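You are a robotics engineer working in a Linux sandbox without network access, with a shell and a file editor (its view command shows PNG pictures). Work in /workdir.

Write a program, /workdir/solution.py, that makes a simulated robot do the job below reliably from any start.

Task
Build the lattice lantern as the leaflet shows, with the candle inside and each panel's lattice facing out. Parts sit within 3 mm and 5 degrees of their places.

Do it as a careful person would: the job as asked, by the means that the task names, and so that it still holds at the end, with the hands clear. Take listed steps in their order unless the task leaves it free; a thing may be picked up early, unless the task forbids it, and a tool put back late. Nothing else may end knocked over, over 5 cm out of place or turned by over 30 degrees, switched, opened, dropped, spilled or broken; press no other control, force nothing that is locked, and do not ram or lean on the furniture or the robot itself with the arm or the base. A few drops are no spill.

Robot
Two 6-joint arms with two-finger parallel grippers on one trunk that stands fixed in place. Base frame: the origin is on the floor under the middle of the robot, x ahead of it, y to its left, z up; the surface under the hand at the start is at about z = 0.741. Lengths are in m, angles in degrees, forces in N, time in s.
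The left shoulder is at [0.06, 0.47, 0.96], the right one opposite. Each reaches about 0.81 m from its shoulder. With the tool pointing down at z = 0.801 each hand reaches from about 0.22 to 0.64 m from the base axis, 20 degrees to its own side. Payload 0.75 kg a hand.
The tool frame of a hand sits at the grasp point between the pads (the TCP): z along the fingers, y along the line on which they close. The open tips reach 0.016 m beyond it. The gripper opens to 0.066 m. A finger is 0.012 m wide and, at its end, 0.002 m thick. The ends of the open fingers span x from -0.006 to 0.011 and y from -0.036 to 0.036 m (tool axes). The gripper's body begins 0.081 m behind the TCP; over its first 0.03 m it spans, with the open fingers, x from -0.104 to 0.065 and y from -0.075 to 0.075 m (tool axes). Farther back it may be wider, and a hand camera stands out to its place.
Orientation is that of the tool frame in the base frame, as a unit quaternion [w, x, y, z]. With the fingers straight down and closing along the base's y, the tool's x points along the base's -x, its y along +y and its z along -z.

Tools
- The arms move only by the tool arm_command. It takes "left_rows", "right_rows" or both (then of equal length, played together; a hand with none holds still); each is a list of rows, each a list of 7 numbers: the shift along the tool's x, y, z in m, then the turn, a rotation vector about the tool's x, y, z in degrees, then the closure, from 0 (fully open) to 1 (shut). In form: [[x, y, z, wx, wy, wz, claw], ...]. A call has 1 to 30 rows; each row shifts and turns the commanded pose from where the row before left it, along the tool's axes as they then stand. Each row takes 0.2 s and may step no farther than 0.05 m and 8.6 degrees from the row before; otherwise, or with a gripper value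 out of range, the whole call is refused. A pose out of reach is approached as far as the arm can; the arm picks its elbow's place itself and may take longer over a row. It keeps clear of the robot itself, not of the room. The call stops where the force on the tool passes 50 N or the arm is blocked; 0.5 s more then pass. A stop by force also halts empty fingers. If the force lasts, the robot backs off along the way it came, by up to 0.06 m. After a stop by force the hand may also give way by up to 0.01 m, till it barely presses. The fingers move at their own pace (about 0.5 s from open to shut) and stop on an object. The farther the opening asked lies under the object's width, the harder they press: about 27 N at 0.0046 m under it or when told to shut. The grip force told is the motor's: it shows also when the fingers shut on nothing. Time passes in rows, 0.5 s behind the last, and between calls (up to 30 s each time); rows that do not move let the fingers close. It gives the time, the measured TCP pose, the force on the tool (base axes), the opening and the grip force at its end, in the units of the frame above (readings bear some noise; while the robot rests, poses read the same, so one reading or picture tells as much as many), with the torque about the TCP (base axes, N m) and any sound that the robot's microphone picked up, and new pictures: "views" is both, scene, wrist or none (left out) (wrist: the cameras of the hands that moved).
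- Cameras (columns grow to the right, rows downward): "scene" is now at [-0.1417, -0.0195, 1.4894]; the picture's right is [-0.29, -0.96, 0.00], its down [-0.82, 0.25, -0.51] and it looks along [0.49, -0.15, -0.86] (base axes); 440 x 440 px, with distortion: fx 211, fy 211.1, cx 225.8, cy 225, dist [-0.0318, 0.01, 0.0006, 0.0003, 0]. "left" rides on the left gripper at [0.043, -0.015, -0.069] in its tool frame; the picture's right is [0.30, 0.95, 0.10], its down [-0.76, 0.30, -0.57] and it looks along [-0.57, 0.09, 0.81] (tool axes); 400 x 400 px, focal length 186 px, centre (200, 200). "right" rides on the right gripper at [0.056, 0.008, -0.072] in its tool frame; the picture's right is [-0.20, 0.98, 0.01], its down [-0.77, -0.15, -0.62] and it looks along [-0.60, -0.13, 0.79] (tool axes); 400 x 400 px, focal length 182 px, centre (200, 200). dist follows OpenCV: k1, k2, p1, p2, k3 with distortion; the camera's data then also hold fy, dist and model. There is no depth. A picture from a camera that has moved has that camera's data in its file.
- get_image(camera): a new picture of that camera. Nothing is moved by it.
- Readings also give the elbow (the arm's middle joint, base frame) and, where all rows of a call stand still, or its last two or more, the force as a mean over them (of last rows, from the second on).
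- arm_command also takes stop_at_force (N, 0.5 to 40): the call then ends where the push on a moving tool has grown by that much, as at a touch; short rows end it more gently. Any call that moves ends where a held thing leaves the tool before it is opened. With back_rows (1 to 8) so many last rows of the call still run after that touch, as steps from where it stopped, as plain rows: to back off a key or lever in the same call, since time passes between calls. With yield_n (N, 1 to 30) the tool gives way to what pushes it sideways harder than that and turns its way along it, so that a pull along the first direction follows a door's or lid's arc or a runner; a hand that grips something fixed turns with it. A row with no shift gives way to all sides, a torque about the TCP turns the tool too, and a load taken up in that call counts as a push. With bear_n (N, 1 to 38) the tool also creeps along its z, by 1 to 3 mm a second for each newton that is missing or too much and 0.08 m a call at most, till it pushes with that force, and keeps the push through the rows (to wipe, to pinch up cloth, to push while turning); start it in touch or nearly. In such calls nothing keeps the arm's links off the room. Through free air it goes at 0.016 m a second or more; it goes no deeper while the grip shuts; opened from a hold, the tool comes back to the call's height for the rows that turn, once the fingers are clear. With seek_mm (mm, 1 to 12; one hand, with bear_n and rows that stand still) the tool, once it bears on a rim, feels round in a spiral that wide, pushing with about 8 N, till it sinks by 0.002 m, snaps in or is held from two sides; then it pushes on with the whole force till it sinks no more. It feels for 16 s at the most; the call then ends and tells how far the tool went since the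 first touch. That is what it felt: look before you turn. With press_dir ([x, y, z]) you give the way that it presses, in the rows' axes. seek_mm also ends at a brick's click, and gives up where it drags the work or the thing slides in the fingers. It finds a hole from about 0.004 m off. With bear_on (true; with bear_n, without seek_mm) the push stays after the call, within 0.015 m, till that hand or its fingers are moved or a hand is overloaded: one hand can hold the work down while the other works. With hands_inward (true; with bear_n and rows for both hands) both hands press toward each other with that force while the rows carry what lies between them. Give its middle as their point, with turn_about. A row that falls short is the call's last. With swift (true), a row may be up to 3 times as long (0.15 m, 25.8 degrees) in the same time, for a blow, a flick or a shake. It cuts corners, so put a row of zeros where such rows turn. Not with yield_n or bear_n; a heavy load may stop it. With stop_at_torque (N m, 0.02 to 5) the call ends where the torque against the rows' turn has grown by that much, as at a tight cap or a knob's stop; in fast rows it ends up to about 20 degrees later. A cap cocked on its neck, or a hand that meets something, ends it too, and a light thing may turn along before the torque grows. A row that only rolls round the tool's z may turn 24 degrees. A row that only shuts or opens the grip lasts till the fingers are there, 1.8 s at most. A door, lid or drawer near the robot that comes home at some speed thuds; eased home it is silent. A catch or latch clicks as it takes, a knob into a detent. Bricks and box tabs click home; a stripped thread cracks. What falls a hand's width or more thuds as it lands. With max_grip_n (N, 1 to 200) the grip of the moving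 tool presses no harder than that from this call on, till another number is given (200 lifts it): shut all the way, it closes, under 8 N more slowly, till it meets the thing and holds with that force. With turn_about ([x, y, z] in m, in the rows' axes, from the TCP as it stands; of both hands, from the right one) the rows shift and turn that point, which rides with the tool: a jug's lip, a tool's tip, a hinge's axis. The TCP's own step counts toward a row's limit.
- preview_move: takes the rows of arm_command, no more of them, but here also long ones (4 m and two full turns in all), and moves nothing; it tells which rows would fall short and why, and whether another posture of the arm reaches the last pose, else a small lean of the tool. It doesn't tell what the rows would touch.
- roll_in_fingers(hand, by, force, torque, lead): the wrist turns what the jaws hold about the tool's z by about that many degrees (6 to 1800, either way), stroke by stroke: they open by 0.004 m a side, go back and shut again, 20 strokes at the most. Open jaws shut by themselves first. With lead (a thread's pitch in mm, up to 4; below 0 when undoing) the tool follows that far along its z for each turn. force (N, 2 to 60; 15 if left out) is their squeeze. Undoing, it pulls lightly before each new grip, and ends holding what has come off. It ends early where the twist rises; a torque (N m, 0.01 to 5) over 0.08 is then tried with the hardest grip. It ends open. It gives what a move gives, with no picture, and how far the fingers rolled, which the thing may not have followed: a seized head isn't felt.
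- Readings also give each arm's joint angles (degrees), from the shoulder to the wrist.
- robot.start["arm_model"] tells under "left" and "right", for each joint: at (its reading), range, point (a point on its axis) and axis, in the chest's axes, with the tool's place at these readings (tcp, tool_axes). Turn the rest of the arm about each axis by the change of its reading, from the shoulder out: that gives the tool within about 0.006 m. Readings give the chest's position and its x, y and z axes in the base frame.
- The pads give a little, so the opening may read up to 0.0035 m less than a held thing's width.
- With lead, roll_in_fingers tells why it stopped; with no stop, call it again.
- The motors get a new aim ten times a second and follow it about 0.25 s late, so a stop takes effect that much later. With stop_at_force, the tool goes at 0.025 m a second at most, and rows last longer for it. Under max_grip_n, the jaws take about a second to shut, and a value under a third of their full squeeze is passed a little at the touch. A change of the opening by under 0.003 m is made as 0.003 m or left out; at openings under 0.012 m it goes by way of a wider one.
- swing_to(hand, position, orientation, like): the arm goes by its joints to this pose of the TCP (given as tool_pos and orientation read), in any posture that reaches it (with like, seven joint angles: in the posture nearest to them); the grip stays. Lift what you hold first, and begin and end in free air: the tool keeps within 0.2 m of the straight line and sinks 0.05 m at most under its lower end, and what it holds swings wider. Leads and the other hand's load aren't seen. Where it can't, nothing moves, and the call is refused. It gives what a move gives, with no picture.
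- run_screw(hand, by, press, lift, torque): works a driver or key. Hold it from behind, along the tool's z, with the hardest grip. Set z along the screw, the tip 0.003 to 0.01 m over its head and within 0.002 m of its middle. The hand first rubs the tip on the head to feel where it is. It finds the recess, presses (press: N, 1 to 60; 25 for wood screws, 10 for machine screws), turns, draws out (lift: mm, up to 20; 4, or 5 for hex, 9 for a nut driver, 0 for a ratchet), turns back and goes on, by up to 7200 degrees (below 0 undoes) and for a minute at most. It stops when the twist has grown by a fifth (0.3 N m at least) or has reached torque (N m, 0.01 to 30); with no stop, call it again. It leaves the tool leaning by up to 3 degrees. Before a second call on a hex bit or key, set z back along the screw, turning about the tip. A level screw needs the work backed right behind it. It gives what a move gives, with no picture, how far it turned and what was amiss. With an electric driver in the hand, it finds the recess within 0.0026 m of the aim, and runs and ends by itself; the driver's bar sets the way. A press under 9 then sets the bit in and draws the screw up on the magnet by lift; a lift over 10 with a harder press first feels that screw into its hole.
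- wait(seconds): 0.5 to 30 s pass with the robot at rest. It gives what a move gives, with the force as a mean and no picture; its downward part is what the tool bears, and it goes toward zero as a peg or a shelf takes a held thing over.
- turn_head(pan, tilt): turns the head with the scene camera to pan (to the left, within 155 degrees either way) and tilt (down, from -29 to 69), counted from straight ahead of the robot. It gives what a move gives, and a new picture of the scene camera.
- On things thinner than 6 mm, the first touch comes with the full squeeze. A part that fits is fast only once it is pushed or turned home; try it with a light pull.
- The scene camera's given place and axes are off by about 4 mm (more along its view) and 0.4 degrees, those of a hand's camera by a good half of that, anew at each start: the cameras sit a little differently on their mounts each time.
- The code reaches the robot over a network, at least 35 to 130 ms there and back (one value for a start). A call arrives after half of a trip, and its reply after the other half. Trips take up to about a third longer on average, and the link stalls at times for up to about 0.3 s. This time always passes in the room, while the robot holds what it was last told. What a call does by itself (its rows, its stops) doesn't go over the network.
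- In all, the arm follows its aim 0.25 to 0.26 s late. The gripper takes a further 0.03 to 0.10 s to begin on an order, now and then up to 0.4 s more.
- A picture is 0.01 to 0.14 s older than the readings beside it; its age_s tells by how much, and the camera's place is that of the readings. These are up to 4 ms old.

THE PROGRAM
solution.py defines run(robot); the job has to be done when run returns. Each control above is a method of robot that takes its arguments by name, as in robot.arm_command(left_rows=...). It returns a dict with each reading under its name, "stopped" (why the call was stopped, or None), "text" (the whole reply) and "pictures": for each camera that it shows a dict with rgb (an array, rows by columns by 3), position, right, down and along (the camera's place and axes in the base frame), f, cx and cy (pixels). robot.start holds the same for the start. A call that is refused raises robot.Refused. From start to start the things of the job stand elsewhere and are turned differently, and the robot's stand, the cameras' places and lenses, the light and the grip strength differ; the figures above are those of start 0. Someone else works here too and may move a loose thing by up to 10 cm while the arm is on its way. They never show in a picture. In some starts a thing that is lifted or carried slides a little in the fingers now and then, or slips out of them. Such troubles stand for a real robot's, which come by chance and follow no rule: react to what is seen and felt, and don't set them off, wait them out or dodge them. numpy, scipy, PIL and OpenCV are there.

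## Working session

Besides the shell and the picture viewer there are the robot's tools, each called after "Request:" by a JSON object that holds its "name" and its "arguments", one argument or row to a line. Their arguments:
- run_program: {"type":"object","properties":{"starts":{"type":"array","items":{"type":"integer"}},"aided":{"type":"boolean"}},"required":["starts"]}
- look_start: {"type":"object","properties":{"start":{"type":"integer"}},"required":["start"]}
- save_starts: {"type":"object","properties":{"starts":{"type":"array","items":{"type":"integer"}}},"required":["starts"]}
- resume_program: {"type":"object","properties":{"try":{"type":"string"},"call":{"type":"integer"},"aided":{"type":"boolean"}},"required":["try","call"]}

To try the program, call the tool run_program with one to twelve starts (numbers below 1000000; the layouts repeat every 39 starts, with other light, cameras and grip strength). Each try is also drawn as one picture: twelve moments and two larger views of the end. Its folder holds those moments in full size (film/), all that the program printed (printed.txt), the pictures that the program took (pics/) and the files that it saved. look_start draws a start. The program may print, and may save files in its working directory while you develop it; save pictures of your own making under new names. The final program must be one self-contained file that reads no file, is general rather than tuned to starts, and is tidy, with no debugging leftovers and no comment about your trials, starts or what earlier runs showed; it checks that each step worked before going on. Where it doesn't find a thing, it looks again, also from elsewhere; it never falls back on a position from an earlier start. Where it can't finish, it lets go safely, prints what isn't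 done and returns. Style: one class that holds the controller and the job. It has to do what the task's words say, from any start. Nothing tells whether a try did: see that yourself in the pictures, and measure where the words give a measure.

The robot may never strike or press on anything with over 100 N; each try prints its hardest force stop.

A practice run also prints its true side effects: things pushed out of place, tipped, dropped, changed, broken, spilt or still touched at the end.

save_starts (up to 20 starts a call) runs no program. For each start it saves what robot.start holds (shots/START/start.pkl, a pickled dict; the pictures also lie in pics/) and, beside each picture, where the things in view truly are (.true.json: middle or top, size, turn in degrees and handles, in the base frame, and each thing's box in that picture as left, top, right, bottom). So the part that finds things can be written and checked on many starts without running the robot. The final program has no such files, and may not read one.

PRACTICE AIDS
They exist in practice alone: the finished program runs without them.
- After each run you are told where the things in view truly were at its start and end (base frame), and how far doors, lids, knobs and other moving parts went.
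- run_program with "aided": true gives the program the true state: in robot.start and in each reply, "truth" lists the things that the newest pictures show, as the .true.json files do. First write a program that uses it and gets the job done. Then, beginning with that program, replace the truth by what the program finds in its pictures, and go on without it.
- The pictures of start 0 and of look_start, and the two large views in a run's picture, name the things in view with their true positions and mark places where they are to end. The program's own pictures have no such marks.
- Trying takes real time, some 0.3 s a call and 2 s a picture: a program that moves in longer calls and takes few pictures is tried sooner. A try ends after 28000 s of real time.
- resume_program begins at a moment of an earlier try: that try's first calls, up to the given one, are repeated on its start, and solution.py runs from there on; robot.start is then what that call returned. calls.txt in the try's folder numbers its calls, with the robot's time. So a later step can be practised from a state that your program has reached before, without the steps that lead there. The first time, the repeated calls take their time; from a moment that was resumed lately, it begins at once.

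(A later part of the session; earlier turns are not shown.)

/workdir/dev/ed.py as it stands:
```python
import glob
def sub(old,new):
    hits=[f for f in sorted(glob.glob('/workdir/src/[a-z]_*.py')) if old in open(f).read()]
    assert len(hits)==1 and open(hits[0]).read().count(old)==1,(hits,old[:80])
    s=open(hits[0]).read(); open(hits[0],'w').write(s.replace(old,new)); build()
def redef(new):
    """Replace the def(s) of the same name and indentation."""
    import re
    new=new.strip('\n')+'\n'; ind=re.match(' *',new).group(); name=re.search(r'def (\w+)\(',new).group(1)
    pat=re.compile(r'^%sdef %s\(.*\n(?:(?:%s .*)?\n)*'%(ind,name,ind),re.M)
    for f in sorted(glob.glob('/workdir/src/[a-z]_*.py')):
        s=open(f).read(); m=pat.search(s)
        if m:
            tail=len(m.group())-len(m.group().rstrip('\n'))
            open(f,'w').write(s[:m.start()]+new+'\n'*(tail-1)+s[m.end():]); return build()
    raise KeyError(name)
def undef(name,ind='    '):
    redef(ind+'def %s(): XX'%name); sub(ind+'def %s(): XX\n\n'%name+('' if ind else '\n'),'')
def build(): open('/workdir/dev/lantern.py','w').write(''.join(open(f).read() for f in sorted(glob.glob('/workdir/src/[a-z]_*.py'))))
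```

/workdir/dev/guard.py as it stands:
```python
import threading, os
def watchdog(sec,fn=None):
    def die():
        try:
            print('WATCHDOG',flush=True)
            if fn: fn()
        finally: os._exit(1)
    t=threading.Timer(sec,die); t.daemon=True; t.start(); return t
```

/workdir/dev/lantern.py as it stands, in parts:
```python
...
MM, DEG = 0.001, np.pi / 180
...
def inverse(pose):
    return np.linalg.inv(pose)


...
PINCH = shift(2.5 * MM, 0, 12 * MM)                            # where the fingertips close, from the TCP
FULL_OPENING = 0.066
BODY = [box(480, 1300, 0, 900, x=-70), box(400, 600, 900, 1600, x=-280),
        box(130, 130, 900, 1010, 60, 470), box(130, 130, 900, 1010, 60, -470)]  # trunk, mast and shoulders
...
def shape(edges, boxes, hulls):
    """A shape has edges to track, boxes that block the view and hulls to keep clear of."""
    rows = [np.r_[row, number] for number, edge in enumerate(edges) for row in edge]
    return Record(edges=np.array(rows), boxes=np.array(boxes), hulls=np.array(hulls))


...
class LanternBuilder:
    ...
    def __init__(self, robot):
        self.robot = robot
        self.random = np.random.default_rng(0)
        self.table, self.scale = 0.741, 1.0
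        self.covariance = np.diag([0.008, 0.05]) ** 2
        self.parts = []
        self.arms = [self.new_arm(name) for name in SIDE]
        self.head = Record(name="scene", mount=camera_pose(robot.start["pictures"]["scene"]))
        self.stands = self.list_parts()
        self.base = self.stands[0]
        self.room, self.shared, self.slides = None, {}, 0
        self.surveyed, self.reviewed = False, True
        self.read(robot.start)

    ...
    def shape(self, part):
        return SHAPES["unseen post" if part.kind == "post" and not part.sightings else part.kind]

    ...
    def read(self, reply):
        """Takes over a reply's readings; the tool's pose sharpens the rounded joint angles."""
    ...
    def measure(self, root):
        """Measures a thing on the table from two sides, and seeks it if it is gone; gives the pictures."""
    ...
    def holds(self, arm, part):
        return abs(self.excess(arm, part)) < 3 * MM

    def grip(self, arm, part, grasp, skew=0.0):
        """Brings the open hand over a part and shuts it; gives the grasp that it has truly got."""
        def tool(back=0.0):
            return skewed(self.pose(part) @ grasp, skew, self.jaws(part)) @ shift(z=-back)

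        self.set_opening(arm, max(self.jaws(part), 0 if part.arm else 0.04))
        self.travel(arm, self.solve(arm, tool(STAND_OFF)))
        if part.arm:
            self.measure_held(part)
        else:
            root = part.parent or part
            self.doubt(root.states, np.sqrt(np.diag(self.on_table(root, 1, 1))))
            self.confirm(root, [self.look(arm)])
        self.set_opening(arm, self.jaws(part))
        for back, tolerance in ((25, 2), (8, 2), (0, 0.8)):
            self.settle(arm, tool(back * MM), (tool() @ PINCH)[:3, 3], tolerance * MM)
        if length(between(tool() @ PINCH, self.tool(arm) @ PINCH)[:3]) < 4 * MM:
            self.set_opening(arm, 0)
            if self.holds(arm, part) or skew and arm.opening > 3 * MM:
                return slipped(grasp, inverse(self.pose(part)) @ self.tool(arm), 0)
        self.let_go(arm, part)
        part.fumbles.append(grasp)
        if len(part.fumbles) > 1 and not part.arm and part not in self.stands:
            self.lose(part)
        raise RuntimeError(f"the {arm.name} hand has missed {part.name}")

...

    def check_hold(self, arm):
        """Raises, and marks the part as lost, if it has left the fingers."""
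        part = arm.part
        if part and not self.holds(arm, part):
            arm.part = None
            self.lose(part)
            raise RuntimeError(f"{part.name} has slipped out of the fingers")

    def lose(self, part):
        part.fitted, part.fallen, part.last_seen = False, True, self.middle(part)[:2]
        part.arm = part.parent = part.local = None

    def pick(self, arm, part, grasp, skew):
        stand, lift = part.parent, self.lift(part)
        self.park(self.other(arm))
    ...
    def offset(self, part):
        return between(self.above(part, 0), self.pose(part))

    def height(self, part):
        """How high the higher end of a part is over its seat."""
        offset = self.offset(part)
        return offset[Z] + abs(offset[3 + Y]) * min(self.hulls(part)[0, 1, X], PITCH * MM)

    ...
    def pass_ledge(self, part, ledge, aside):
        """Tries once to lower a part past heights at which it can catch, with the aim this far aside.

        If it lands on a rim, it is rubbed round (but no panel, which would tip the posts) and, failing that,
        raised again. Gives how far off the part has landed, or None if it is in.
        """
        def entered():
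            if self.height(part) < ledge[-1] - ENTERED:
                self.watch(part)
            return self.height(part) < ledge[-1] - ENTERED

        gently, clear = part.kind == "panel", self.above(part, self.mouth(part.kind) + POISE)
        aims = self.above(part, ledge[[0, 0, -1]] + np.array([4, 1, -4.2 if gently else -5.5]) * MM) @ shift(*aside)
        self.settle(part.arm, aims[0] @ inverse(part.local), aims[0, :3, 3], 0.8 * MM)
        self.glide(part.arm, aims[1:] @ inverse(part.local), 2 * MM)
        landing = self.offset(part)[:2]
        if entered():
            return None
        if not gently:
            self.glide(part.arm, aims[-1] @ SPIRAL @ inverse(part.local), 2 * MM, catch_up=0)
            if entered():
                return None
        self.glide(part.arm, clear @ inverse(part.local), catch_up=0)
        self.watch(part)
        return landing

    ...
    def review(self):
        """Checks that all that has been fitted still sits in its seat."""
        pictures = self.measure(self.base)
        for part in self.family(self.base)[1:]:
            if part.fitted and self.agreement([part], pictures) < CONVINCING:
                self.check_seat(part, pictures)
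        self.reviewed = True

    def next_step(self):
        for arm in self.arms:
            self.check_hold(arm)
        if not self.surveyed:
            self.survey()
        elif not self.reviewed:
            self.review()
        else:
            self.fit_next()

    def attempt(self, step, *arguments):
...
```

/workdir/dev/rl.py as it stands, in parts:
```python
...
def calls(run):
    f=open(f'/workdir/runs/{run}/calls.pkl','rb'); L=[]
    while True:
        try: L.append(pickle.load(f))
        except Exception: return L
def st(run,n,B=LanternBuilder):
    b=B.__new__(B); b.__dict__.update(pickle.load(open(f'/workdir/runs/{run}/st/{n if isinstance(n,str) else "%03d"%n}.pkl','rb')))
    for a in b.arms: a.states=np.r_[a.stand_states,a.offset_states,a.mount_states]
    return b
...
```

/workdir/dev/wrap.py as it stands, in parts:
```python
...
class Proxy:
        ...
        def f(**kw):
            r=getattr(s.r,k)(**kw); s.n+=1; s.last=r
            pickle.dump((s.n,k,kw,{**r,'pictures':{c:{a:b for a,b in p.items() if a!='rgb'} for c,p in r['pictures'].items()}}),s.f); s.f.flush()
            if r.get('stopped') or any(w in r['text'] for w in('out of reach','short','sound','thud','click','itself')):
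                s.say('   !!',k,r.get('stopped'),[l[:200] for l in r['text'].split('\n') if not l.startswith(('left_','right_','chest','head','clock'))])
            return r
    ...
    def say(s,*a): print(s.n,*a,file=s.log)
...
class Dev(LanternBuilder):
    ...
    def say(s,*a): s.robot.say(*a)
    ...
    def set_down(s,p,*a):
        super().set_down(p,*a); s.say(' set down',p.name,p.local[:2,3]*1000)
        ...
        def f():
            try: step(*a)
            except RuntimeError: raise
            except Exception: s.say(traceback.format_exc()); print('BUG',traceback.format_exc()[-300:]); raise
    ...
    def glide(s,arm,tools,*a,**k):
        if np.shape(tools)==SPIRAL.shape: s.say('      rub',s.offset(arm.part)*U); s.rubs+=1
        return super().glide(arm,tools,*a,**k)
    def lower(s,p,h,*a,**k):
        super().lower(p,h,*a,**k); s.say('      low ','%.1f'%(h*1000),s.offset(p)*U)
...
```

```bash
cd /workdir/dev; cat > e18.py <<'E'
from ed import *
redef('''
    def check_hold(self, arm):
        """Raises, and marks the part as lost, if it has left the fingers; what hangs by an end is put down first."""
        part = arm.part
        if part and not self.holds(arm, part):
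            if arm.opening > SHUT:
                self.set_down(part)
            arm.part = None
            self.lose(part)
            raise RuntimeError(f"{part.name} has slipped")
''')
sub("skew and arm.opening > 3 * MM","skew and arm.opening > SHUT")
sub("FULL_OPENING = 0.066\n","FULL_OPENING, SHUT = 0.066, 0.003\n")
sub('''        part.arm = part.parent = part.local = None

''','''        part.arm = part.parent = part.local = None
        self.strays.append(part)

''')
sub("self.room, self.shared, self.slides = None, {}, 0","self.room, self.shared, self.strays, self.slides = None, {}, [], 0")
sub('''            self.review()
        else:''','''            self.review()
        elif self.strays:
            self.measure(self.strays.pop())
        else:''')
sub('''        landing = self.offset(part)[:2]
        if entered():
''','''        landing = self.offset(part)[:2]
        if gently and self.height(part) > ledge[-1] - 2.5 * MM:
            self.glide(part.arm, aims[-1] @ inverse(part.local))
        if entered():
''')
E
python e18.py && python - <<'E'
s=open('/workdir/dev/wrap.py').read()
s=s.replace("""        return super().glide(arm,tools,*a,**k)""","""        super().glide(arm,tools,*a,**k)
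        if np.shape(tools)==(2,4,4) and s.cur: s.say('      land',s.offset(arm.part)*U)""").replace("b.f=f\n","b.f=f; b.__dict__.setdefault('strays',[])\n")
open('/workdir/dev/wrap.py','w').write(s)
E
timeout 280 python fake.py 7; awk '$1>=555 && $1<=600' ../runs/031_start39/log.txt | cut -c1-130 | head -20; cat > r11.py <<'E'
from rl import *
import re
for d in sorted(glob.glob('/workdir/runs/031_*')):
    run=os.path.basename(d); C=calls(run); out=[]
    for l in open(d+'/log.txt'):
        if re.search(r'peck 1[12]\d .*\]$',l):
            n=int(l.split()[0]); b=st(run,n-1); part=[a.part for a in b.arms if a.part][0]; L=int(l.split()[2])*b.scale
            b.read([x for x in C[:n-3] if x[1]!='get_image'][-1][3]); o=b.offset(part)*U; out.append('%s:%.1f(%.1f %.1f t%.1f)'%(l.split()[2],o[2]-L,o[0],o[1],o[4]))
    print(run[-2:],*out)
E
timeout 200 python r11.py
```

```text
300 29.005142481
555  check rail 1
555   refit rail 1 0.48 [-0.1  0.5  0.5 -0.7 -0.   0.2]
555  placed rail 1
555 === step rail cpu=56 s=0.9881 z=0.7415
562   refit rail 2 0.53 [ 1.1  2.1  0.   0.   0.  -0.2]
562  pick rail 2 right tilt 12 [-13.8   0.    8.1] skew -20
565    confirm rail 2 0.57 [ 633.9 -131.5] 94.8
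571   closed w=20.1 [  1.4  -3.   -4.7 -19.9   0.   -0.1]
577  set down rail 2 [ 540. -140.]
577 PRINT Trouble: rail 2 sat askew in the fingers
577 === step rail cpu=57 s=0.9881 z=0.7415
582   refit rail 2 0.55 [ 1.9 -2.4  0.   0.   0.   3.3]
582  pick rail 2 right tilt 12 [-13.8   0.    8.1] skew 0
585    confirm rail 2 0.55 [ 542.2 -138.1] 93.5
592   closed w=19.0 [-0.1 -0.1  0.3  0.2 -0.2 -0. ]
593  insert rail 2 right [ 51.4  -0.  130.4]
598   refit rail 2 0.54 [-0.1 -0.1  0.1  0.   0.  -0. ]
598    confirm base 1 0.46 [396.9 -64.4] 86.3 now [-0.8  3.6 34.7  0.1 -0.3 -0.2]
599       low  18.9 [-1.6 -1.4 18.5  0.1 -0.2 -0.2]
39 110:-1.0(0.8 0.3 t-0.1) 121:-0.6(-0.2 0.5 t-0.2) 110:0.6(-3.7 -3.6 t0.6)
41 110:0.9(2.0 -1.3 t-0.6) 121:1.4(-0.4 -0.3 t-0.1)
44
45 110:0.6(1.6 1.9 t-0.3) 110:0.9(-2.9 -2.6 t0.5)
46 110:0.3(-4.0 -0.9 t0.8)
47 110:0.7(-3.4 -1.5 t0.6) 121:-0.0(-0.1 0.2 t0.3) 121:0.9(0.6 -1.0 t-0.0)
48 110:1.7(1.9 0.0 t-0.1) 110:-1.5(0.6 0.2 t-0.0) 121:-1.5(0.1 0.0 t-0.2) 110:-0.5(1.0 0.8 t-0.1) 121:-1.7(-0.5 0.4 t-0.3) 121:1.6(0.6 0.9 t-0.2) 110:-1.2(0.3 1.7 t-0.0) 110:1.1(0.4 -0.3 t-0.2) 110:2.7(2.6 0.3 t-0.7) 110:0.5(0.2 1.7 t-0.3) 121:-1.2(1.3 -0.6 t-0.1) 110:0.5(1.4 1.3 t-0.7) 110:-0.1(-0.5 -0.1 t0.1) 121:-1.2(0.6 1.2 t0.2) 121:-1.4(-0.1 -1.7 t-0.1)
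49 110:0.4(-1.4 -1.8 t0.2)
50 110:-0.3(2.2 2.3 t-0.6) 110:1.3(-2.3 -3.6 t0.5) 110:1.3(-2.1 2.1 t0.4) 110:1.4(-1.6 -3.6 t0.5)
51 121:2.1(-1.2 0.4 t0.3) 110:0.7(-1.1 -0.2 t0.2) 121:-1.1(0.1 -0.2 t-0.0)
57 110:-1.3(-0.9 0.8 t0.2) 121:0.8(-1.4 1.3 t0.1) 110:-0.8(0.3 -0.2 t-0.1)
58 110:-0.1(1.5 0.1 t-0.3) 110:-0.0(4.0 -2.3 t-0.7)
```

Request:
{"name": "run_program", "arguments": {
  "starts": [52,53,54,55,56,59,60,61,62,64,65,87]
}}

```text
start 52: the program ran to its end; ended at 1402 s after 595 calls; force stops 0; side effects: none; picture: runs/032_start52/film.png
truly, at the start (base frame, m): lantern base middle [0.505, 0.067, 0.752], turned -125.0 degrees; grooved post middle [0.591, 0.356, 0.819], turned 93.0 degrees; grooved post middle [0.656, 0.347, 0.819], turned 160.0 degrees; grooved post middle [0.583, 0.291, 0.819], turned -21.0 degrees; grooved post middle [0.647, 0.283, 0.819], turned -111.0 degrees; lattice panel middle [0.344, -0.093, 0.802], turned -96.0 degrees; lattice panel middle [0.396, -0.098, 0.802], turned 84.0 degrees; lattice panel middle [0.448, -0.103, 0.802], turned 84.0 degrees; lattice panel middle [0.5, -0.108, 0.802], turned 84.0 degrees; battery candle middle [0.368, 0.352, 0.759], turned 70.0 degrees; top rail middle [0.428, 0.322, 0.748], turned -93.0 degrees; top rail middle [0.491, 0.384, 0.748], turned -85.0 degrees; dark handle bar middle [0.528, -0.259, 0.752], turned 108.0 degrees; panel holder middle [0.422, -0.1, 0.755], turned -96.0 degrees; candleholder middle [0.418, -0.409, 0.764], turned -66.0 degrees
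truly, at the end (base frame, m): lantern base middle [0.384, 0.048, 0.752], turned -95.0 degrees; grooved post middle [0.34, 0.101, 0.813], turned -95.0 degrees; grooved post middle [0.428, -0.004, 0.813], turned 85.0 degrees; grooved post middle [0.331, 0.005, 0.813], turned -5.0 degrees; grooved post middle [0.437, 0.092, 0.813], turned 175.0 degrees; lattice panel middle [0.336, 0.052, 0.813], turned -96.0 degrees; lattice panel middle [0.389, 0.097, 0.813], turned 175.0 degrees; lattice panel middle [0.379, 0.0, 0.813], turned -5.0 degrees; lattice panel middle [0.432, 0.044, 0.813], turned 84.0 degrees; top rail middle [0.379, 0.0, 0.871], turned 175.0 degrees; top rail middle [0.389, 0.097, 0.871], turned 175.0 degrees; dark handle bar middle [0.384, 0.048, 0.879], turned -96.0 degrees; candleholder middle [0.418, -0.409, 0.764], turned -66.0 degrees; candleholder middle [0.541, -0.41, 0.764], turned -131.0 degrees; display tray left wall middle [0.426, -0.557, 0.743], turned to -0.0 degrees (shut 90.0, open 0.0); display tray left ear middle [0.541, -0.56, 0.743], turned to -0.0 degrees (shut 90.0, open 0.0)
truly, parts that move: display tray left wall turns from 90 (shut) to 0 (open) degrees: -0 at the start, -0 to -0 on the way, -0 at the end; display tray left ear turns from 90 (shut) to 0 (open) degrees: -0 at the start, -0 to -0 on the way, -0 at the end
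fitted 12

start 53: the program ran to its end; ended at 1994 s after 801 calls; force stops 0; side effects: none; picture: runs/032_start53/film.png
truly, at the start (base frame, m): lantern base middle [0.528, 0.022, 0.745], turned 162.0 degrees; grooved post middle [0.564, 0.306, 0.821], turned 74.0 degrees; grooved post middle [0.636, 0.287, 0.821], turned -104.0 degrees; grooved post middle [0.545, 0.234, 0.821], turned 89.0 degrees; grooved post middle [0.617, 0.215, 0.821], turned -97.0 degrees; lattice panel middle [0.468, -0.19, 0.801], turned 90.0 degrees; lattice panel middle [0.527, -0.19, 0.801], turned 90.0 degrees; lattice panel middle [0.586, -0.189, 0.801], turned 90.0 degrees; lattice panel middle [0.645, -0.189, 0.801], turned 90.0 degrees; battery candle middle [0.377, -0.128, 0.753], turned -97.0 degrees; top rail middle [0.344, 0.095, 0.741], turned -85.0 degrees; top rail middle [0.39, 0.256, 0.741], turned -97.0 degrees; dark handle bar middle [0.38, -0.352, 0.745], turned 75.0 degrees; panel holder middle [0.557, -0.19, 0.748], turned -90.0 degrees; candleholder middle [0.35, -0.503, 0.756], turned -80.0 degrees
truly, at the end (base frame, m): lantern base middle [0.368, 0.004, 0.745], turned 178.0 degrees; grooved post middle [0.421, -0.053, 0.815], turned 88.0 degrees; grooved post middle [0.316, 0.061, 0.815], turned -92.0 degrees; grooved post middle [0.311, -0.049, 0.815], turned -2.0 degrees; grooved post middle [0.425, 0.057, 0.815], turned 178.0 degrees; lattice panel middle [0.313, 0.007, 0.814], turned -92.0 degrees; lattice panel middle [0.367, -0.051, 0.814], turned -2.0 degrees; lattice panel middle [0.424, 0.003, 0.814], turned 88.0 degrees; lattice panel middle [0.371, 0.059, 0.814], turned 178.0 degrees; battery candle middle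 [0.369, 0.004, 0.771], turned -47.0 degrees; top rail middle [0.314, 0.006, 0.88], turned -92.0 degrees; top rail middle [0.424, 0.002, 0.88], turned 88.0 degrees; dark handle bar middle [0.369, 0.004, 0.888], turned 178.0 degrees; candleholder middle [0.35, -0.503, 0.756], turned -80.0 degrees; candleholder middle [0.511, -0.495, 0.756], turned -40.0 degrees; display tray left wall middle [0.41, -0.645, 0.735], turned to -0.0 degrees (shut 90.0, open 0.0)
truly, parts that move: display tray left wall turns from 90 (shut) to 0 (open) degrees: -0 at the start, -0 to -0 on the way, -0 at the end
67 Trouble: the left arm was stopped: stopped in row 7 (left hand): the held thing left the tool; the commanded pose is now the measured one
67 Trouble: rail 2 has slipped
766 Trouble: handle 1 does not go into its seat
fitted 12

start 54: the program ran to its end; ended at 2274 s after 927 calls; force stops 0; side effects: none; picture: runs/032_start54/film.png
truly, at the start (base frame, m): lantern base middle [0.519, 0.112, 0.755], turned -9.0 degrees; grooved post middle [0.53, 0.357, 0.822], turned 158.0 degrees; grooved post middle [0.593, 0.339, 0.822], turned -99.0 degrees; grooved post middle [0.512, 0.295, 0.822], turned -29.0 degrees; grooved post middle [0.575, 0.277, 0.822], turned -29.0 degrees; lattice panel middle [0.4, -0.058, 0.805], turned 80.0 degrees; lattice panel middle [0.451, -0.068, 0.805], turned 80.0 degrees; lattice panel middle [0.502, -0.077, 0.805], turned 80.0 degrees; lattice panel middle [0.553, -0.086, 0.805], turned 80.0 degrees; battery candle middle [0.304, 0.104, 0.763], turned -14.0 degrees; top rail middle [0.503, 0.448, 0.751], turned -168.0 degrees; top rail middle [0.432, -0.224, 0.751], turned -162.0 degrees; dark handle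 bar middle [0.392, 0.337, 0.755], turned -3.0 degrees; panel holder middle [0.477, -0.072, 0.758], turned -100.0 degrees; post holder middle [0.553, 0.317, 0.758], turned -106.0 degrees
truly, at the end (base frame, m): lantern base middle [0.318, 0.09, 0.755], turned 5.0 degrees; grooved post middle [0.37, 0.046, 0.816], turned 95.0 degrees; grooved post middle [0.266, 0.134, 0.816], turned -85.0 degrees; grooved post middle [0.274, 0.038, 0.816], turned 5.0 degrees; grooved post middle [0.362, 0.142, 0.816], turned -175.0 degrees; lattice panel middle [0.27, 0.085, 0.816], turned -85.0 degrees; lattice panel middle [0.314, 0.138, 0.816], turned -175.0 degrees; lattice panel middle [0.323, 0.042, 0.816], turned 5.0 degrees; lattice panel middle [0.366, 0.093, 0.816], turned 95.0 degrees; top rail middle [0.314, 0.138, 0.874], turned -175.0 degrees; top rail middle [0.322, 0.042, 0.874], turned 5.0 degrees; dark handle bar middle [0.318, 0.09, 0.881], turned -85.0 degrees; candleholder middle [0.361, -0.469, 0.77], turned -150.0 degrees; candleholder middle [0.494, -0.441, 0.77], turned -161.0 degrees; display tray left wall middle [0.329, -0.549, 0.746], turned to -0.0 degrees (shut 90.0, open 0.0); display tray left ear middle [0.443, -0.557, 0.746], turned to -0.0 degrees (shut 90.0, open 0.0)
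truly, parts that move: display tray left wall turns from 90 (shut) to 0 (open) degrees: -0 at the start, -0 to -0 on the way, -0 at the end; display tray left ear turns from 90 (shut) to 0 (open) degrees: -0 at the start, -0 to -0 on the way, -0 at the end
162 Trouble: the left arm was stopped: stopped in row 8 (left hand): the held thing left the tool; the commanded pose is now the measured one
162 Trouble: post 1 has slipped
268 Trouble: holder 1 cannot be made out
333 Trouble: holder 1 cannot be made out
367 Trouble: holder 1 is nowhere to be seen
415 Trouble: post 2 has left its place
493 Trouble: post 4 has left its place
fitted 12

start 55: the program ran to its end; ended at 1566 s after 674 calls; force stops 0; side effects: none; picture: runs/032_start55/film.png
truly, at the start (base frame, m): lantern base middle [0.494, -0.004, 0.756], turned -2.0 degrees; grooved post middle [0.449, 0.372, 0.826], turned 90.0 degrees; grooved post middle [0.516, 0.372, 0.826], turned 166.0 degrees; grooved post middle [0.448, 0.304, 0.826], turned 166.0 degrees; grooved post middle [0.516, 0.304, 0.826], turned 94.0 degrees; lattice panel middle [0.365, -0.201, 0.808], turned 93.0 degrees; lattice panel middle [0.419, -0.199, 0.808], turned 93.0 degrees; lattice panel middle [0.473, -0.196, 0.808], turned 93.0 degrees; lattice panel middle [0.527, -0.194, 0.808], turned 93.0 degrees; battery candle middle [0.376, -0.079, 0.764], turned -148.0 degrees; top rail middle [0.488, -0.343, 0.752], turned 4.0 degrees; top rail middle [0.385, 0.114, 0.752], turned 1.0 degrees; dark handle bar middle [0.37, 0.379, 0.756], turned 101.0 degrees; panel holder middle [0.446, -0.198, 0.759], turned -87.0 degrees; post holder middle [0.482, 0.338, 0.759], turned -90.0 degrees; candleholder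 middle [0.295, -0.479, 0.771], turned -139.0 degrees
truly, at the end (base frame, m): lantern base middle [0.353, -0.025, 0.756], turned 12.0 degrees; grooved post middle [0.413, -0.064, 0.82], turned 102.0 degrees; grooved post middle [0.314, -0.085, 0.82], turned 12.0 degrees; grooved post middle [0.293, 0.014, 0.82], turned -78.0 degrees; grooved post middle [0.392, 0.034, 0.82], turned -168.0 degrees; lattice panel middle [0.343, 0.024, 0.82], turned -168.0 degrees; lattice panel middle [0.403, -0.015, 0.82], turned 102.0 degrees; lattice panel middle [0.304, -0.035, 0.82], turned -78.0 degrees; lattice panel middle [0.364, -0.075, 0.82], turned 12.0 degrees; battery candle middle [0.353, -0.026, 0.781], turned 29.0 degrees; top rail middle [0.364, -0.074, 0.88], turned -168.0 degrees; top rail middle [0.343, 0.024, 0.88], turned -168.0 degrees; dark handle bar middle [0.353, -0.025, 0.888], turned -78.0 degrees; candleholder middle [0.295, -0.479, 0.771], turned -139.0 degrees; candleholder middle [0.495, -0.493, 0.771], turned 153.0 degrees; post holder middle [0.482, 0.338, 0.759], turned -91.0 degrees
truly, parts that move: display tray left wall turns from 90 (shut) to 0 (open) degrees: -0 at the start, -0 to -0 on the way, -0 at the end; display tray left ear turns from 90 (shut) to 0 (open) degrees: -0 at the start, -0 to -0 on the way, -0 at the end
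fitted 12

start 56: the program ran to its end; ended at 1876 s after 767 calls; force stops 0; side effects: none; picture: runs/032_start56/film.png
truly, at the start (base frame, m): lantern base middle [0.458, 0.115, 0.753], turned 75.0 degrees; grooved post middle [0.46, 0.379, 0.82], turned -111.0 degrees; grooved post middle [0.524, 0.37, 0.82], turned -19.0 degrees; grooved post middle [0.451, 0.314, 0.82], turned 172.0 degrees; grooved post middle [0.515, 0.305, 0.82], turned 5.0 degrees; lattice panel middle [0.338, -0.064, 0.803], turned 89.0 degrees; lattice panel middle [0.39, -0.065, 0.803], turned 89.0 degrees; lattice panel middle [0.442, -0.065, 0.803], turned 89.0 degrees; lattice panel middle [0.494, -0.066, 0.803], turned 89.0 degrees; battery candle middle [0.287, 0.112, 0.76], turned 139.0 degrees; top rail middle [0.31, 0.233, 0.749], turned 67.0 degrees; top rail middle [0.586, -0.059, 0.749], turned -120.0 degrees; dark handle bar middle [0.485, 0.45, 0.753], turned 13.0 degrees; panel holder middle [0.416, -0.065, 0.756], turned -91.0 degrees; post holder middle [0.488, 0.342, 0.756], turned -98.0 degrees
truly, at the end (base frame, m): lantern base middle [0.46, 0.109, 0.753], turned 76.0 degrees; grooved post middle [0.519, 0.144, 0.814], turned 166.0 degrees; grooved post middle [0.425, 0.168, 0.814], turned -105.0 degrees; grooved post middle [0.401, 0.075, 0.814], turned -15.0 degrees; grooved post middle [0.494, 0.051, 0.814], turned 75.0 degrees; lattice panel middle [0.414, 0.122, 0.814], turned -105.0 degrees; lattice panel middle [0.472, 0.156, 0.814], turned 165.0 degrees; lattice panel middle [0.506, 0.097, 0.814], turned 75.0 degrees; lattice panel middle [0.448, 0.062, 0.814], turned -15.0 degrees; top rail middle [0.413, 0.121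, 0.872], turned -104.0 degrees; top rail middle [0.507, 0.097, 0.872], turned -104.0 degrees; dark handle bar middle [0.46, 0.109, 0.879], turned 166.0 degrees; candleholder middle [0.361, -0.449, 0.767], turned -99.0 degrees; display tray left wall middle [0.375, -0.529, 0.744], turned to -0.0 degrees (shut 90.0, open 0.0); post holder middle [0.484, 0.344, 0.756], turned -97.0 degrees; display tray left ear middle [0.473, -0.47, 0.744], turned to -0.0 degrees (shut 90.0, open 0.0)
truly, parts that move: display tray left wall turns from 90 (shut) to 0 (open) degrees: -0 at the start, -0 to -0 on the way, -0 at the end; display tray left ear turns from 90 (shut) to 0 (open) degrees: -0 at the start, -0 to -0 on the way, -0 at the end
578 Trouble: handle 1 is not where it was
695 Trouble: handle 1 does not go into its seat
fitted 12

start 59: the program ran to its end; ended at 1412 s after 634 calls; force stops 0; side effects: none; picture: runs/032_start59/film.png
truly, at the start (base frame, m): lantern base middle [0.441, -0.045, 0.753], turned 92.0 degrees; grooved post middle [0.449, 0.21, 0.827], turned 155.0 degrees; grooved post middle [0.516, 0.185, 0.827], turned -20.0 degrees; grooved post middle [0.424, 0.143, 0.827], turned -115.0 degrees; grooved post middle [0.491, 0.118, 0.827], turned -97.0 degrees; lattice panel middle [0.294, -0.221, 0.808], turned 90.0 degrees; lattice panel middle [0.352, -0.221, 0.808], turned 90.0 degrees; lattice panel middle [0.409, -0.221, 0.808], turned 90.0 degrees; lattice panel middle [0.467, -0.222, 0.808], turned 90.0 degrees; battery candle middle [0.319, 0.097, 0.761], turned -84.0 degrees; top rail middle [0.241, -0.098, 0.749], turned 70.0 degrees; top rail middle [0.23, 0.201, 0.749], turned -88.0 degrees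; dark handle bar middle [0.4, -0.432, 0.753], turned -103.0 degrees; post holder middle [0.47, 0.164, 0.756], turned -110.0 degrees; panel holder middle [0.38, -0.221, 0.756], turned -90.0 degrees; leaflet middle [0.708, 0.0, 0.866], turned -101.0 degrees
truly, at the end (base frame, m): lantern base middle [0.385, -0.026, 0.753], turned 105.0 degrees; grooved post middle [0.319, 0.011, 0.821], turned -75.0 degrees; grooved post middle [0.347, -0.092, 0.821], turned 15.0 degrees; grooved post middle [0.45, -0.064, 0.821], turned 105.0 degrees; grooved post middle [0.423, 0.039, 0.821], turned -165.0 degrees; lattice panel middle [0.37, 0.025, 0.82], turned -165.0 degrees; lattice panel middle [0.399, -0.078, 0.82], turned 15.0 degrees; lattice panel middle [0.333, -0.041, 0.82], turned -75.0 degrees; lattice panel middle [0.436, -0.013, 0.82], turned 105.0 degrees; top rail middle [0.399, -0.078, 0.885], turned 15.0 degrees; top rail middle [0.371, 0.025, 0.885], turned 15.0 degrees; dark handle bar middle [0.385, -0.026, 0.893], turned -75.0 degrees; candleholder middle [0.301, -0.596, 0.767], turned -38.0 degrees; candleholder middle [0.44, -0.613, 0.767], turned 162.0 degrees; panel holder middle [0.38, -0.221, 0.756], turned -90.0 degrees; post holder middle [0.466, 0.165, 0.756], turned -108.0 degrees
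truly, parts that move: display tray left ear turns from 90 (shut) to 0 (open) degrees: -0 at the start, -0 to -0 on the way, -0 at the end
fitted 12

start 60: the program ran to its end; ended at 1578 s after 701 calls; force stops 0; side effects: none; picture: runs/032_start60/film.png
truly, at the start (base frame, m): lantern base middle [0.526, 0.004, 0.754], turned 8.0 degrees; grooved post middle [0.477, 0.238, 0.82], turned 92.0 degrees; grooved post middle [0.542, 0.239, 0.82], turned -102.0 degrees; grooved post middle [0.479, 0.172, 0.82], turned 84.0 degrees; grooved post middle [0.544, 0.174, 0.82], turned 15.0 degrees; lattice panel middle [0.445, -0.261, 0.803], turned 113.0 degrees; lattice panel middle [0.493, -0.241, 0.803], turned 113.0 degrees; lattice panel middle [0.541, -0.22, 0.803], turned 113.0 degrees; lattice panel middle [0.589, -0.2, 0.803], turned 113.0 degrees; battery candle middle [0.368, -0.125, 0.761], turned -104.0 degrees; top rail middle [0.316, 0.004, 0.75], turned -69.0 degrees; top rail middle [0.361, 0.234, 0.75], turned -54.0 degrees; dark handle bar middle [0.486, -0.385, 0.754], turned 41.0 degrees; panel holder middle [0.517, -0.23, 0.756], turned -67.0 degrees; post holder middle [0.511, 0.206, 0.756], turned -88.0 degrees; candleholder middle [0.388, -0.518, 0.765], turned -83.0 degrees
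truly, at the end (base frame, m): lantern base middle [0.353, 0.007, 0.754], turned 9.0 degrees; grooved post middle [0.408, -0.034, 0.815], turned 98.0 degrees; grooved post middle [0.298, 0.048, 0.815], turned -81.0 degrees; grooved post middle [0.393, 0.062, 0.815], turned -171.0 degrees; grooved post middle [0.312, -0.048, 0.815], turned 9.0 degrees; lattice panel middle [0.346, 0.055, 0.814], turned -171.0 degrees; lattice panel middle [0.305, 0.0, 0.814], turned -81.0 degrees; lattice panel middle [0.36, -0.041, 0.814], turned 9.0 degrees; lattice panel middle [0.401, 0.014, 0.814], turned 99.0 degrees; top rail middle [0.401, 0.014, 0.872], turned 99.0 degrees; top rail middle [0.305, 0.0, 0.872], turned 99.0 degrees; dark handle bar middle [0.353, 0.007, 0.88], turned -171.0 degrees; candleholder middle [0.388, -0.518, 0.765], turned -83.0 degrees; candleholder middle [0.566, -0.492, 0.771], turned 43.0 degrees; panel holder middle [0.516, -0.231, 0.756], turned -67.0 degrees; post holder middle [0.507, 0.21, 0.756], turned -89.0 degrees
truly, parts that move: display tray left wall turns from 90 (shut) to 0 (open) degrees: -0 at the start, -0 to -0 on the way, -0 at the end
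621 Trouble: handle 1 is not where it was
fitted 12

start 61: the program ran to its end; ended at 1586 s after 712 calls; force stops 0; side effects: none; picture: runs/032_start61/film.png
truly, at the start (base frame, m): lantern base middle [0.561, 0.171, 0.759], turned -110.0 degrees; grooved post middle [0.517, 0.413, 0.829], turned 96.0 degrees; grooved post middle [0.584, 0.404, 0.829], turned 6.0 degrees; grooved post middle [0.508, 0.346, 0.829], turned -179.0 degrees; grooved post middle [0.575, 0.337, 0.829], turned 164.0 degrees; lattice panel middle [0.432, -0.101, 0.811], turned 87.0 degrees; lattice panel middle [0.486, -0.104, 0.811], turned 87.0 degrees; lattice panel middle [0.54, -0.107, 0.811], turned 87.0 degrees; lattice panel middle [0.594, -0.109, 0.811], turned 87.0 degrees; battery candle middle [0.304, 0.113, 0.767], turned -156.0 degrees; top rail middle [0.571, 0.496, 0.755], turned -10.0 degrees; top rail middle [0.412, 0.131, 0.755], turned -88.0 degrees; dark handle bar middle [0.503, -0.245, 0.759], turned 136.0 degrees; panel holder middle [0.513, -0.105, 0.762], turned -93.0 degrees; post holder middle [0.546, 0.375, 0.762], turned -98.0 degrees; candleholder middle [0.429, -0.368, 0.777], turned -79.0 degrees
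truly, at the end (base frame, m): lantern base middle [0.358, 0.031, 0.759], turned -80.0 degrees; grooved post middle [0.317, -0.028, 0.823], turned 10.0 degrees; grooved post middle [0.3, 0.072, 0.823], turned -80.0 degrees; grooved post middle [0.416, -0.01, 0.823], turned 100.0 degrees; grooved post middle [0.399, 0.089, 0.823], turned -170.0 degrees; lattice panel middle [0.308, 0.023, 0.822], turned -80.0 degrees; lattice panel middle [0.367, -0.019, 0.822], turned 10.0 degrees; lattice panel middle [0.408, 0.04, 0.822], turned 100.0 degrees; lattice panel middle [0.35, 0.081, 0.822], turned -170.0 degrees; top rail middle [0.366, -0.019, 0.883], turned 10.0 degrees; top rail middle [0.349, 0.081, 0.883], turned -170.0 degrees; dark handle bar middle [0.358, 0.031, 0.891], turned 100.0 degrees; candleholder middle [0.429, -0.368, 0.777], turned -79.0 degrees; candleholder middle [0.272, -0.4, 0.77], turned -89.0 degrees; display tray left wall middle [0.346, -0.506, 0.75], turned to -0.0 degrees (shut 90.0, open 0.0); display tray left ear middle [0.454, -0.466, 0.75], turned to -0.0 degrees (shut 90.0, open 0.0)
truly, parts that move: display tray left wall turns from 90 (shut) to 0 (open) degrees: -0 at the start, -0 to -0 on the way, -0 at the end; display tray left ear turns from 90 (shut) to 0 (open) degrees: -0 at the start, -0 to -0 on the way, -0 at the end
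fitted 12

start 62: the program ran to its end; ended at 1631 s after 717 calls; force stops 0; side effects: none; picture: runs/032_start62/film.png
truly, at the start (base frame, m): lantern base middle [0.339, -0.064, 0.756], turned 84.0 degrees; grooved post middle [0.551, 0.223, 0.829], turned 102.0 degrees; grooved post middle [0.622, 0.228, 0.829], turned 170.0 degrees; grooved post middle [0.556, 0.153, 0.829], turned 7.0 degrees; grooved post middle [0.627, 0.157, 0.829], turned 93.0 degrees; lattice panel middle [0.303, -0.249, 0.81], turned 97.0 degrees; lattice panel middle [0.359, -0.242, 0.81], turned 97.0 degrees; lattice panel middle [0.416, -0.235, 0.81], turned 97.0 degrees; lattice panel middle [0.472, -0.228, 0.81], turned 97.0 degrees; battery candle middle [0.594, 0.045, 0.764], turned 68.0 degrees; top rail middle [0.335, 0.085, 0.752], turned -43.0 degrees; top rail middle [0.598, -0.362, 0.752], turned 41.0 degrees; dark handle bar middle [0.565, -0.068, 0.756], turned -54.0 degrees; panel holder middle [0.387, -0.239, 0.759], turned -83.0 degrees
truly, at the end (base frame, m): lantern base middle [0.338, -0.064, 0.756], turned 84.0 degrees; grooved post middle [0.396, -0.017, 0.823], turned 174.0 degrees; grooved post middle [0.385, -0.121, 0.823], turned 84.0 degrees; grooved post middle [0.291, -0.006, 0.823], turned -96.0 degrees; grooved post middle [0.281, -0.111, 0.823], turned -6.0 degrees; lattice panel middle [0.343, -0.011, 0.822], turned 174.0 degrees; lattice panel middle [0.334, -0.116, 0.822], turned -6.0 degrees; lattice panel middle [0.391, -0.069, 0.822], turned 85.0 degrees; lattice panel middle [0.286, -0.058, 0.822], turned -95.0 degrees; top rail middle [0.343, -0.011, 0.885], turned -6.0 degrees; top rail middle [0.333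, -0.116, 0.885], turned -6.0 degrees; dark handle bar middle [0.338, -0.064, 0.893], turned 84.0 degrees; candleholder middle [0.327, -0.59, 0.766], turned -79.0 degrees; panel holder middle [0.387, -0.239, 0.759], turned -83.0 degrees; candleholder middle [0.475, -0.624, 0.77], turned -127.0 degrees
truly, parts that move: display tray left wall turns from 90 (shut) to 0 (open) degrees: -0 at the start, -0 to -0 on the way, -0 at the end
408 Trouble: panel 3 does not sit in its seat
fitted 12

start 64: the program ran to its end; ended at 1584 s after 683 calls; force stops 0; side effects: none; picture: runs/032_start64/film.png
truly, at the start (base frame, m): lantern base middle [0.51, 0.139, 0.754], turned 76.0 degrees; grooved post middle [0.465, 0.349, 0.823], turned 108.0 degrees; grooved post middle [0.529, 0.369, 0.823], turned 11.0 degrees; grooved post middle [0.486, 0.285, 0.823], turned -162.0 degrees; grooved post middle [0.55, 0.305, 0.823], turned -175.0 degrees; lattice panel middle [0.424, -0.034, 0.805], turned 97.0 degrees; lattice panel middle [0.477, -0.027, 0.805], turned 97.0 degrees; lattice panel middle [0.531, -0.02, 0.805], turned 97.0 degrees; lattice panel middle [0.584, -0.013, 0.805], turned 97.0 degrees; battery candle middle [0.317, 0.053, 0.762], turned -154.0 degrees; top rail middle [0.391, 0.2, 0.75], turned -94.0 degrees; top rail middle [0.296, 0.294, 0.75], turned -105.0 degrees; dark handle bar middle [0.538, -0.204, 0.754], turned -18.0 degrees; panel holder middle [0.504, -0.023, 0.757], turned -83.0 degrees; post holder middle [0.507, 0.327, 0.757], turned -72.0 degrees; candleholder middle [0.48, -0.394, 0.768], turned -81.0 degrees
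truly, at the end (base frame, m): lantern base middle [0.328, 0.096, 0.754], turned 107.0 degrees; grooved post middle [0.295, 0.034, 0.817], turned 16.0 degrees; grooved post middle [0.266, 0.13, 0.817], turned -73.0 degrees; grooved post middle [0.39, 0.063, 0.817], turned 106.0 degrees; grooved post middle [0.361, 0.158, 0.817], turned -163.0 degrees; lattice panel middle [0.28, 0.082, 0.817], turned -73.0 degrees; lattice panel middle [0.375, 0.111, 0.817], turned 107.0 degrees; lattice panel middle [0.313, 0.144, 0.817], turned -163.0 degrees; lattice panel middle [0.342, 0.048, 0.817], turned 16.0 degrees; battery candle middle [0.328, 0.096, 0.778], turned -12.0 degrees; top rail middle [0.342, 0.049, 0.876], turned -163.0 degrees; top rail middle [0.314, 0.144, 0.876], turned 17.0 degrees; dark handle bar middle [0.328, 0.097, 0.884], turned 107.0 degrees; candleholder middle [0.372, -0.46, 0.768], turned -29.0 degrees; candleholder middle [0.48, -0.394, 0.768], turned -81.0 degrees; post holder middle [0.507, 0.327, 0.757], turned -72.0 degrees
truly, parts that move: display tray left wall turns from 90 (shut) to 0 (open) degrees: -0 at the start, -0 to -0 on the way, -0 at the end
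fitted 12

start 65: the program ran to its end; ended at 1419 s after 652 calls; force stops 0; side effects: none; picture: runs/032_start65/film.png
truly, at the start (base frame, m): lantern base middle [0.55, -0.018, 0.75], turned 55.0 degrees; grooved post middle [0.533, 0.207, 0.822], turned -180.0 degrees; grooved post middle [0.602, 0.221, 0.822], turned 96.0 degrees; grooved post middle [0.547, 0.138, 0.822], turned 1.0 degrees; grooved post middle [0.616, 0.152, 0.822], turned -92.0 degrees; lattice panel middle [0.43, -0.284, 0.803], turned 118.0 degrees; lattice panel middle [0.48, -0.258, 0.803], turned 118.0 degrees; lattice panel middle [0.529, -0.231, 0.803], turned 118.0 degrees; lattice panel middle [0.579, -0.205, 0.803], turned 118.0 degrees; battery candle middle [0.335, -0.034, 0.758], turned 110.0 degrees; top rail middle [0.334, 0.12, 0.746], turned 89.0 degrees; top rail middle [0.478, -0.441, 0.746], turned -121.0 degrees; dark handle bar middle [0.404, 0.313, 0.75], turned 154.0 degrees; post holder middle [0.574, 0.179, 0.753], turned -79.0 degrees; panel holder middle [0.505, -0.245, 0.753], turned -62.0 degrees
truly, at the end (base frame, m): lantern base middle [0.371, -0.057, 0.75], turned 10.0 degrees; grooved post middle [0.311, -0.015, 0.816], turned -80.0 degrees; grooved post middle [0.432, -0.099, 0.816], turned 100.0 degrees; grooved post middle [0.329, -0.117, 0.816], turned 12.0 degrees; grooved post middle [0.414, 0.003, 0.816], turned -170.0 degrees; lattice panel middle [0.423, -0.048, 0.815], turned 100.0 degrees; lattice panel middle [0.362, -0.006, 0.815], turned -170.0 degrees; lattice panel middle [0.38, -0.108, 0.815], turned 10.0 degrees; lattice panel middle [0.32, -0.066, 0.815], turned -80.0 degrees; battery candle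 middle [0.371, -0.056, 0.775], turned 36.0 degrees; top rail middle [0.32, -0.066, 0.878], turned -80.0 degrees; top rail middle [0.423, -0.048, 0.878], turned 100.0 degrees; dark handle bar middle [0.371, -0.057, 0.886], turned 10.0 degrees; candleholder middle [0.36, -0.534, 0.767], turned -111.0 degrees; candleholder middle [0.522, -0.587, 0.763], turned -42.0 degrees; panel holder middle [0.504, -0.245, 0.753], turned -62.0 degrees
truly, parts that move: display tray left ear turns from 90 (shut) to 0 (open) degrees: -0 at the start, -0 to -0 on the way, -0 at the end
fitted 12

start 87: the program ran to its end; ended at 1725 s after 725 calls; force stops 0; side effects: none; picture: runs/032_start87/film.png
truly, at the start (base frame, m): lantern base middle [0.514, 0.143, 0.752], turned -85.0 degrees; grooved post middle [0.487, 0.352, 0.824], turned 94.0 degrees; grooved post middle [0.556, 0.357, 0.824], turned -87.0 degrees; grooved post middle [0.493, 0.283, 0.824], turned -78.0 degrees; grooved post middle [0.562, 0.288, 0.824], turned 18.0 degrees; lattice panel middle [0.404, -0.14, 0.805], turned 96.0 degrees; lattice panel middle [0.459, -0.134, 0.805], turned -85.0 degrees; lattice panel middle [0.514, -0.129, 0.805], turned 96.0 degrees; lattice panel middle [0.57, -0.124, 0.805], turned 96.0 degrees; battery candle middle [0.346, 0.196, 0.76], turned 162.0 degrees; top rail middle [0.319, 0.311, 0.748], turned -63.0 degrees; top rail middle [0.345, 0.043, 0.748], turned -116.0 degrees; dark handle bar middle [0.557, -0.031, 0.752], turned -8.0 degrees; post holder middle [0.525, 0.32, 0.755], turned -86.0 degrees; panel holder middle [0.487, -0.132, 0.755], turned -84.0 degrees; leaflet middle [0.778, 0.19, 0.866], turned -91.0 degrees
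truly, at the end (base frame, m): lantern base middle [0.372, 0.009, 0.752], turned -88.0 degrees; grooved post middle [0.426, -0.041, 0.818], turned 92.0 degrees; grooved post middle [0.318, 0.058, 0.818], turned -87.0 degrees; grooved post middle [0.421, 0.062, 0.818], turned -178.0 degrees; grooved post middle [0.323, -0.045, 0.818], turned 2.0 degrees; lattice panel middle [0.321, 0.007, 0.817], turned -87.0 degrees; lattice panel middle [0.37, 0.06, 0.817], turned -178.0 degrees; lattice panel middle [0.375, -0.043, 0.817], turned 2.0 degrees; lattice panel middle [0.424, 0.01, 0.817], turned 93.0 degrees; top rail middle [0.424, 0.011, 0.879], turned 93.0 degrees; top rail middle [0.321, 0.007, 0.879], turned 93.0 degrees; dark handle bar middle [0.555, -0.042, 0.752], turned 5.0 degrees; candleholder middle [0.476, -0.505, 0.763], turned -50.0 degrees; post holder middle [0.523, 0.32, 0.755], turned -86.0 degrees; display tray left wall middle [0.499, -0.568, 0.743], turned to -0.0 degrees (shut 90.0, open 0.0); candleholder middle [0.585, -0.479, 0.763], turned -103.0 degrees
truly, parts that move: display tray left wall turns from 90 (shut) to 0 (open) degrees: -0 at the start, -0 to -0 on the way, -0 at the end
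428 Trouble: panel 1 does not sit in its seat
657 Trouble: handle 1 cannot be brought to a seat
661 Trouble: handle 1 cannot be brought to a seat
666 Trouble: handle 1 cannot be brought to a seat
670 Trouble: handle 1 cannot be brought to a seat
675 Trouble: handle 1 cannot be brought to a seat
681 Trouble: handle 1 cannot be brought to a seat
685 Trouble: handle 1 cannot be brought to a seat
690 Trouble: handle 1 cannot be brought to a seat
696 Trouble: handle 1 cannot be brought to a seat
701 Trouble: handle 1 cannot be brought to a seat
706 Trouble: handle 1 cannot be brought to a seat
710 Trouble: handle 1 cannot be brought to a seat
715 Trouble: handle 1 cannot be brought to a seat
719 Trouble: handle 1 cannot be brought to a seat
724 Trouble: handle 1 cannot be brought to a seat
725 Not fitted: handle 1
fitted 11
```

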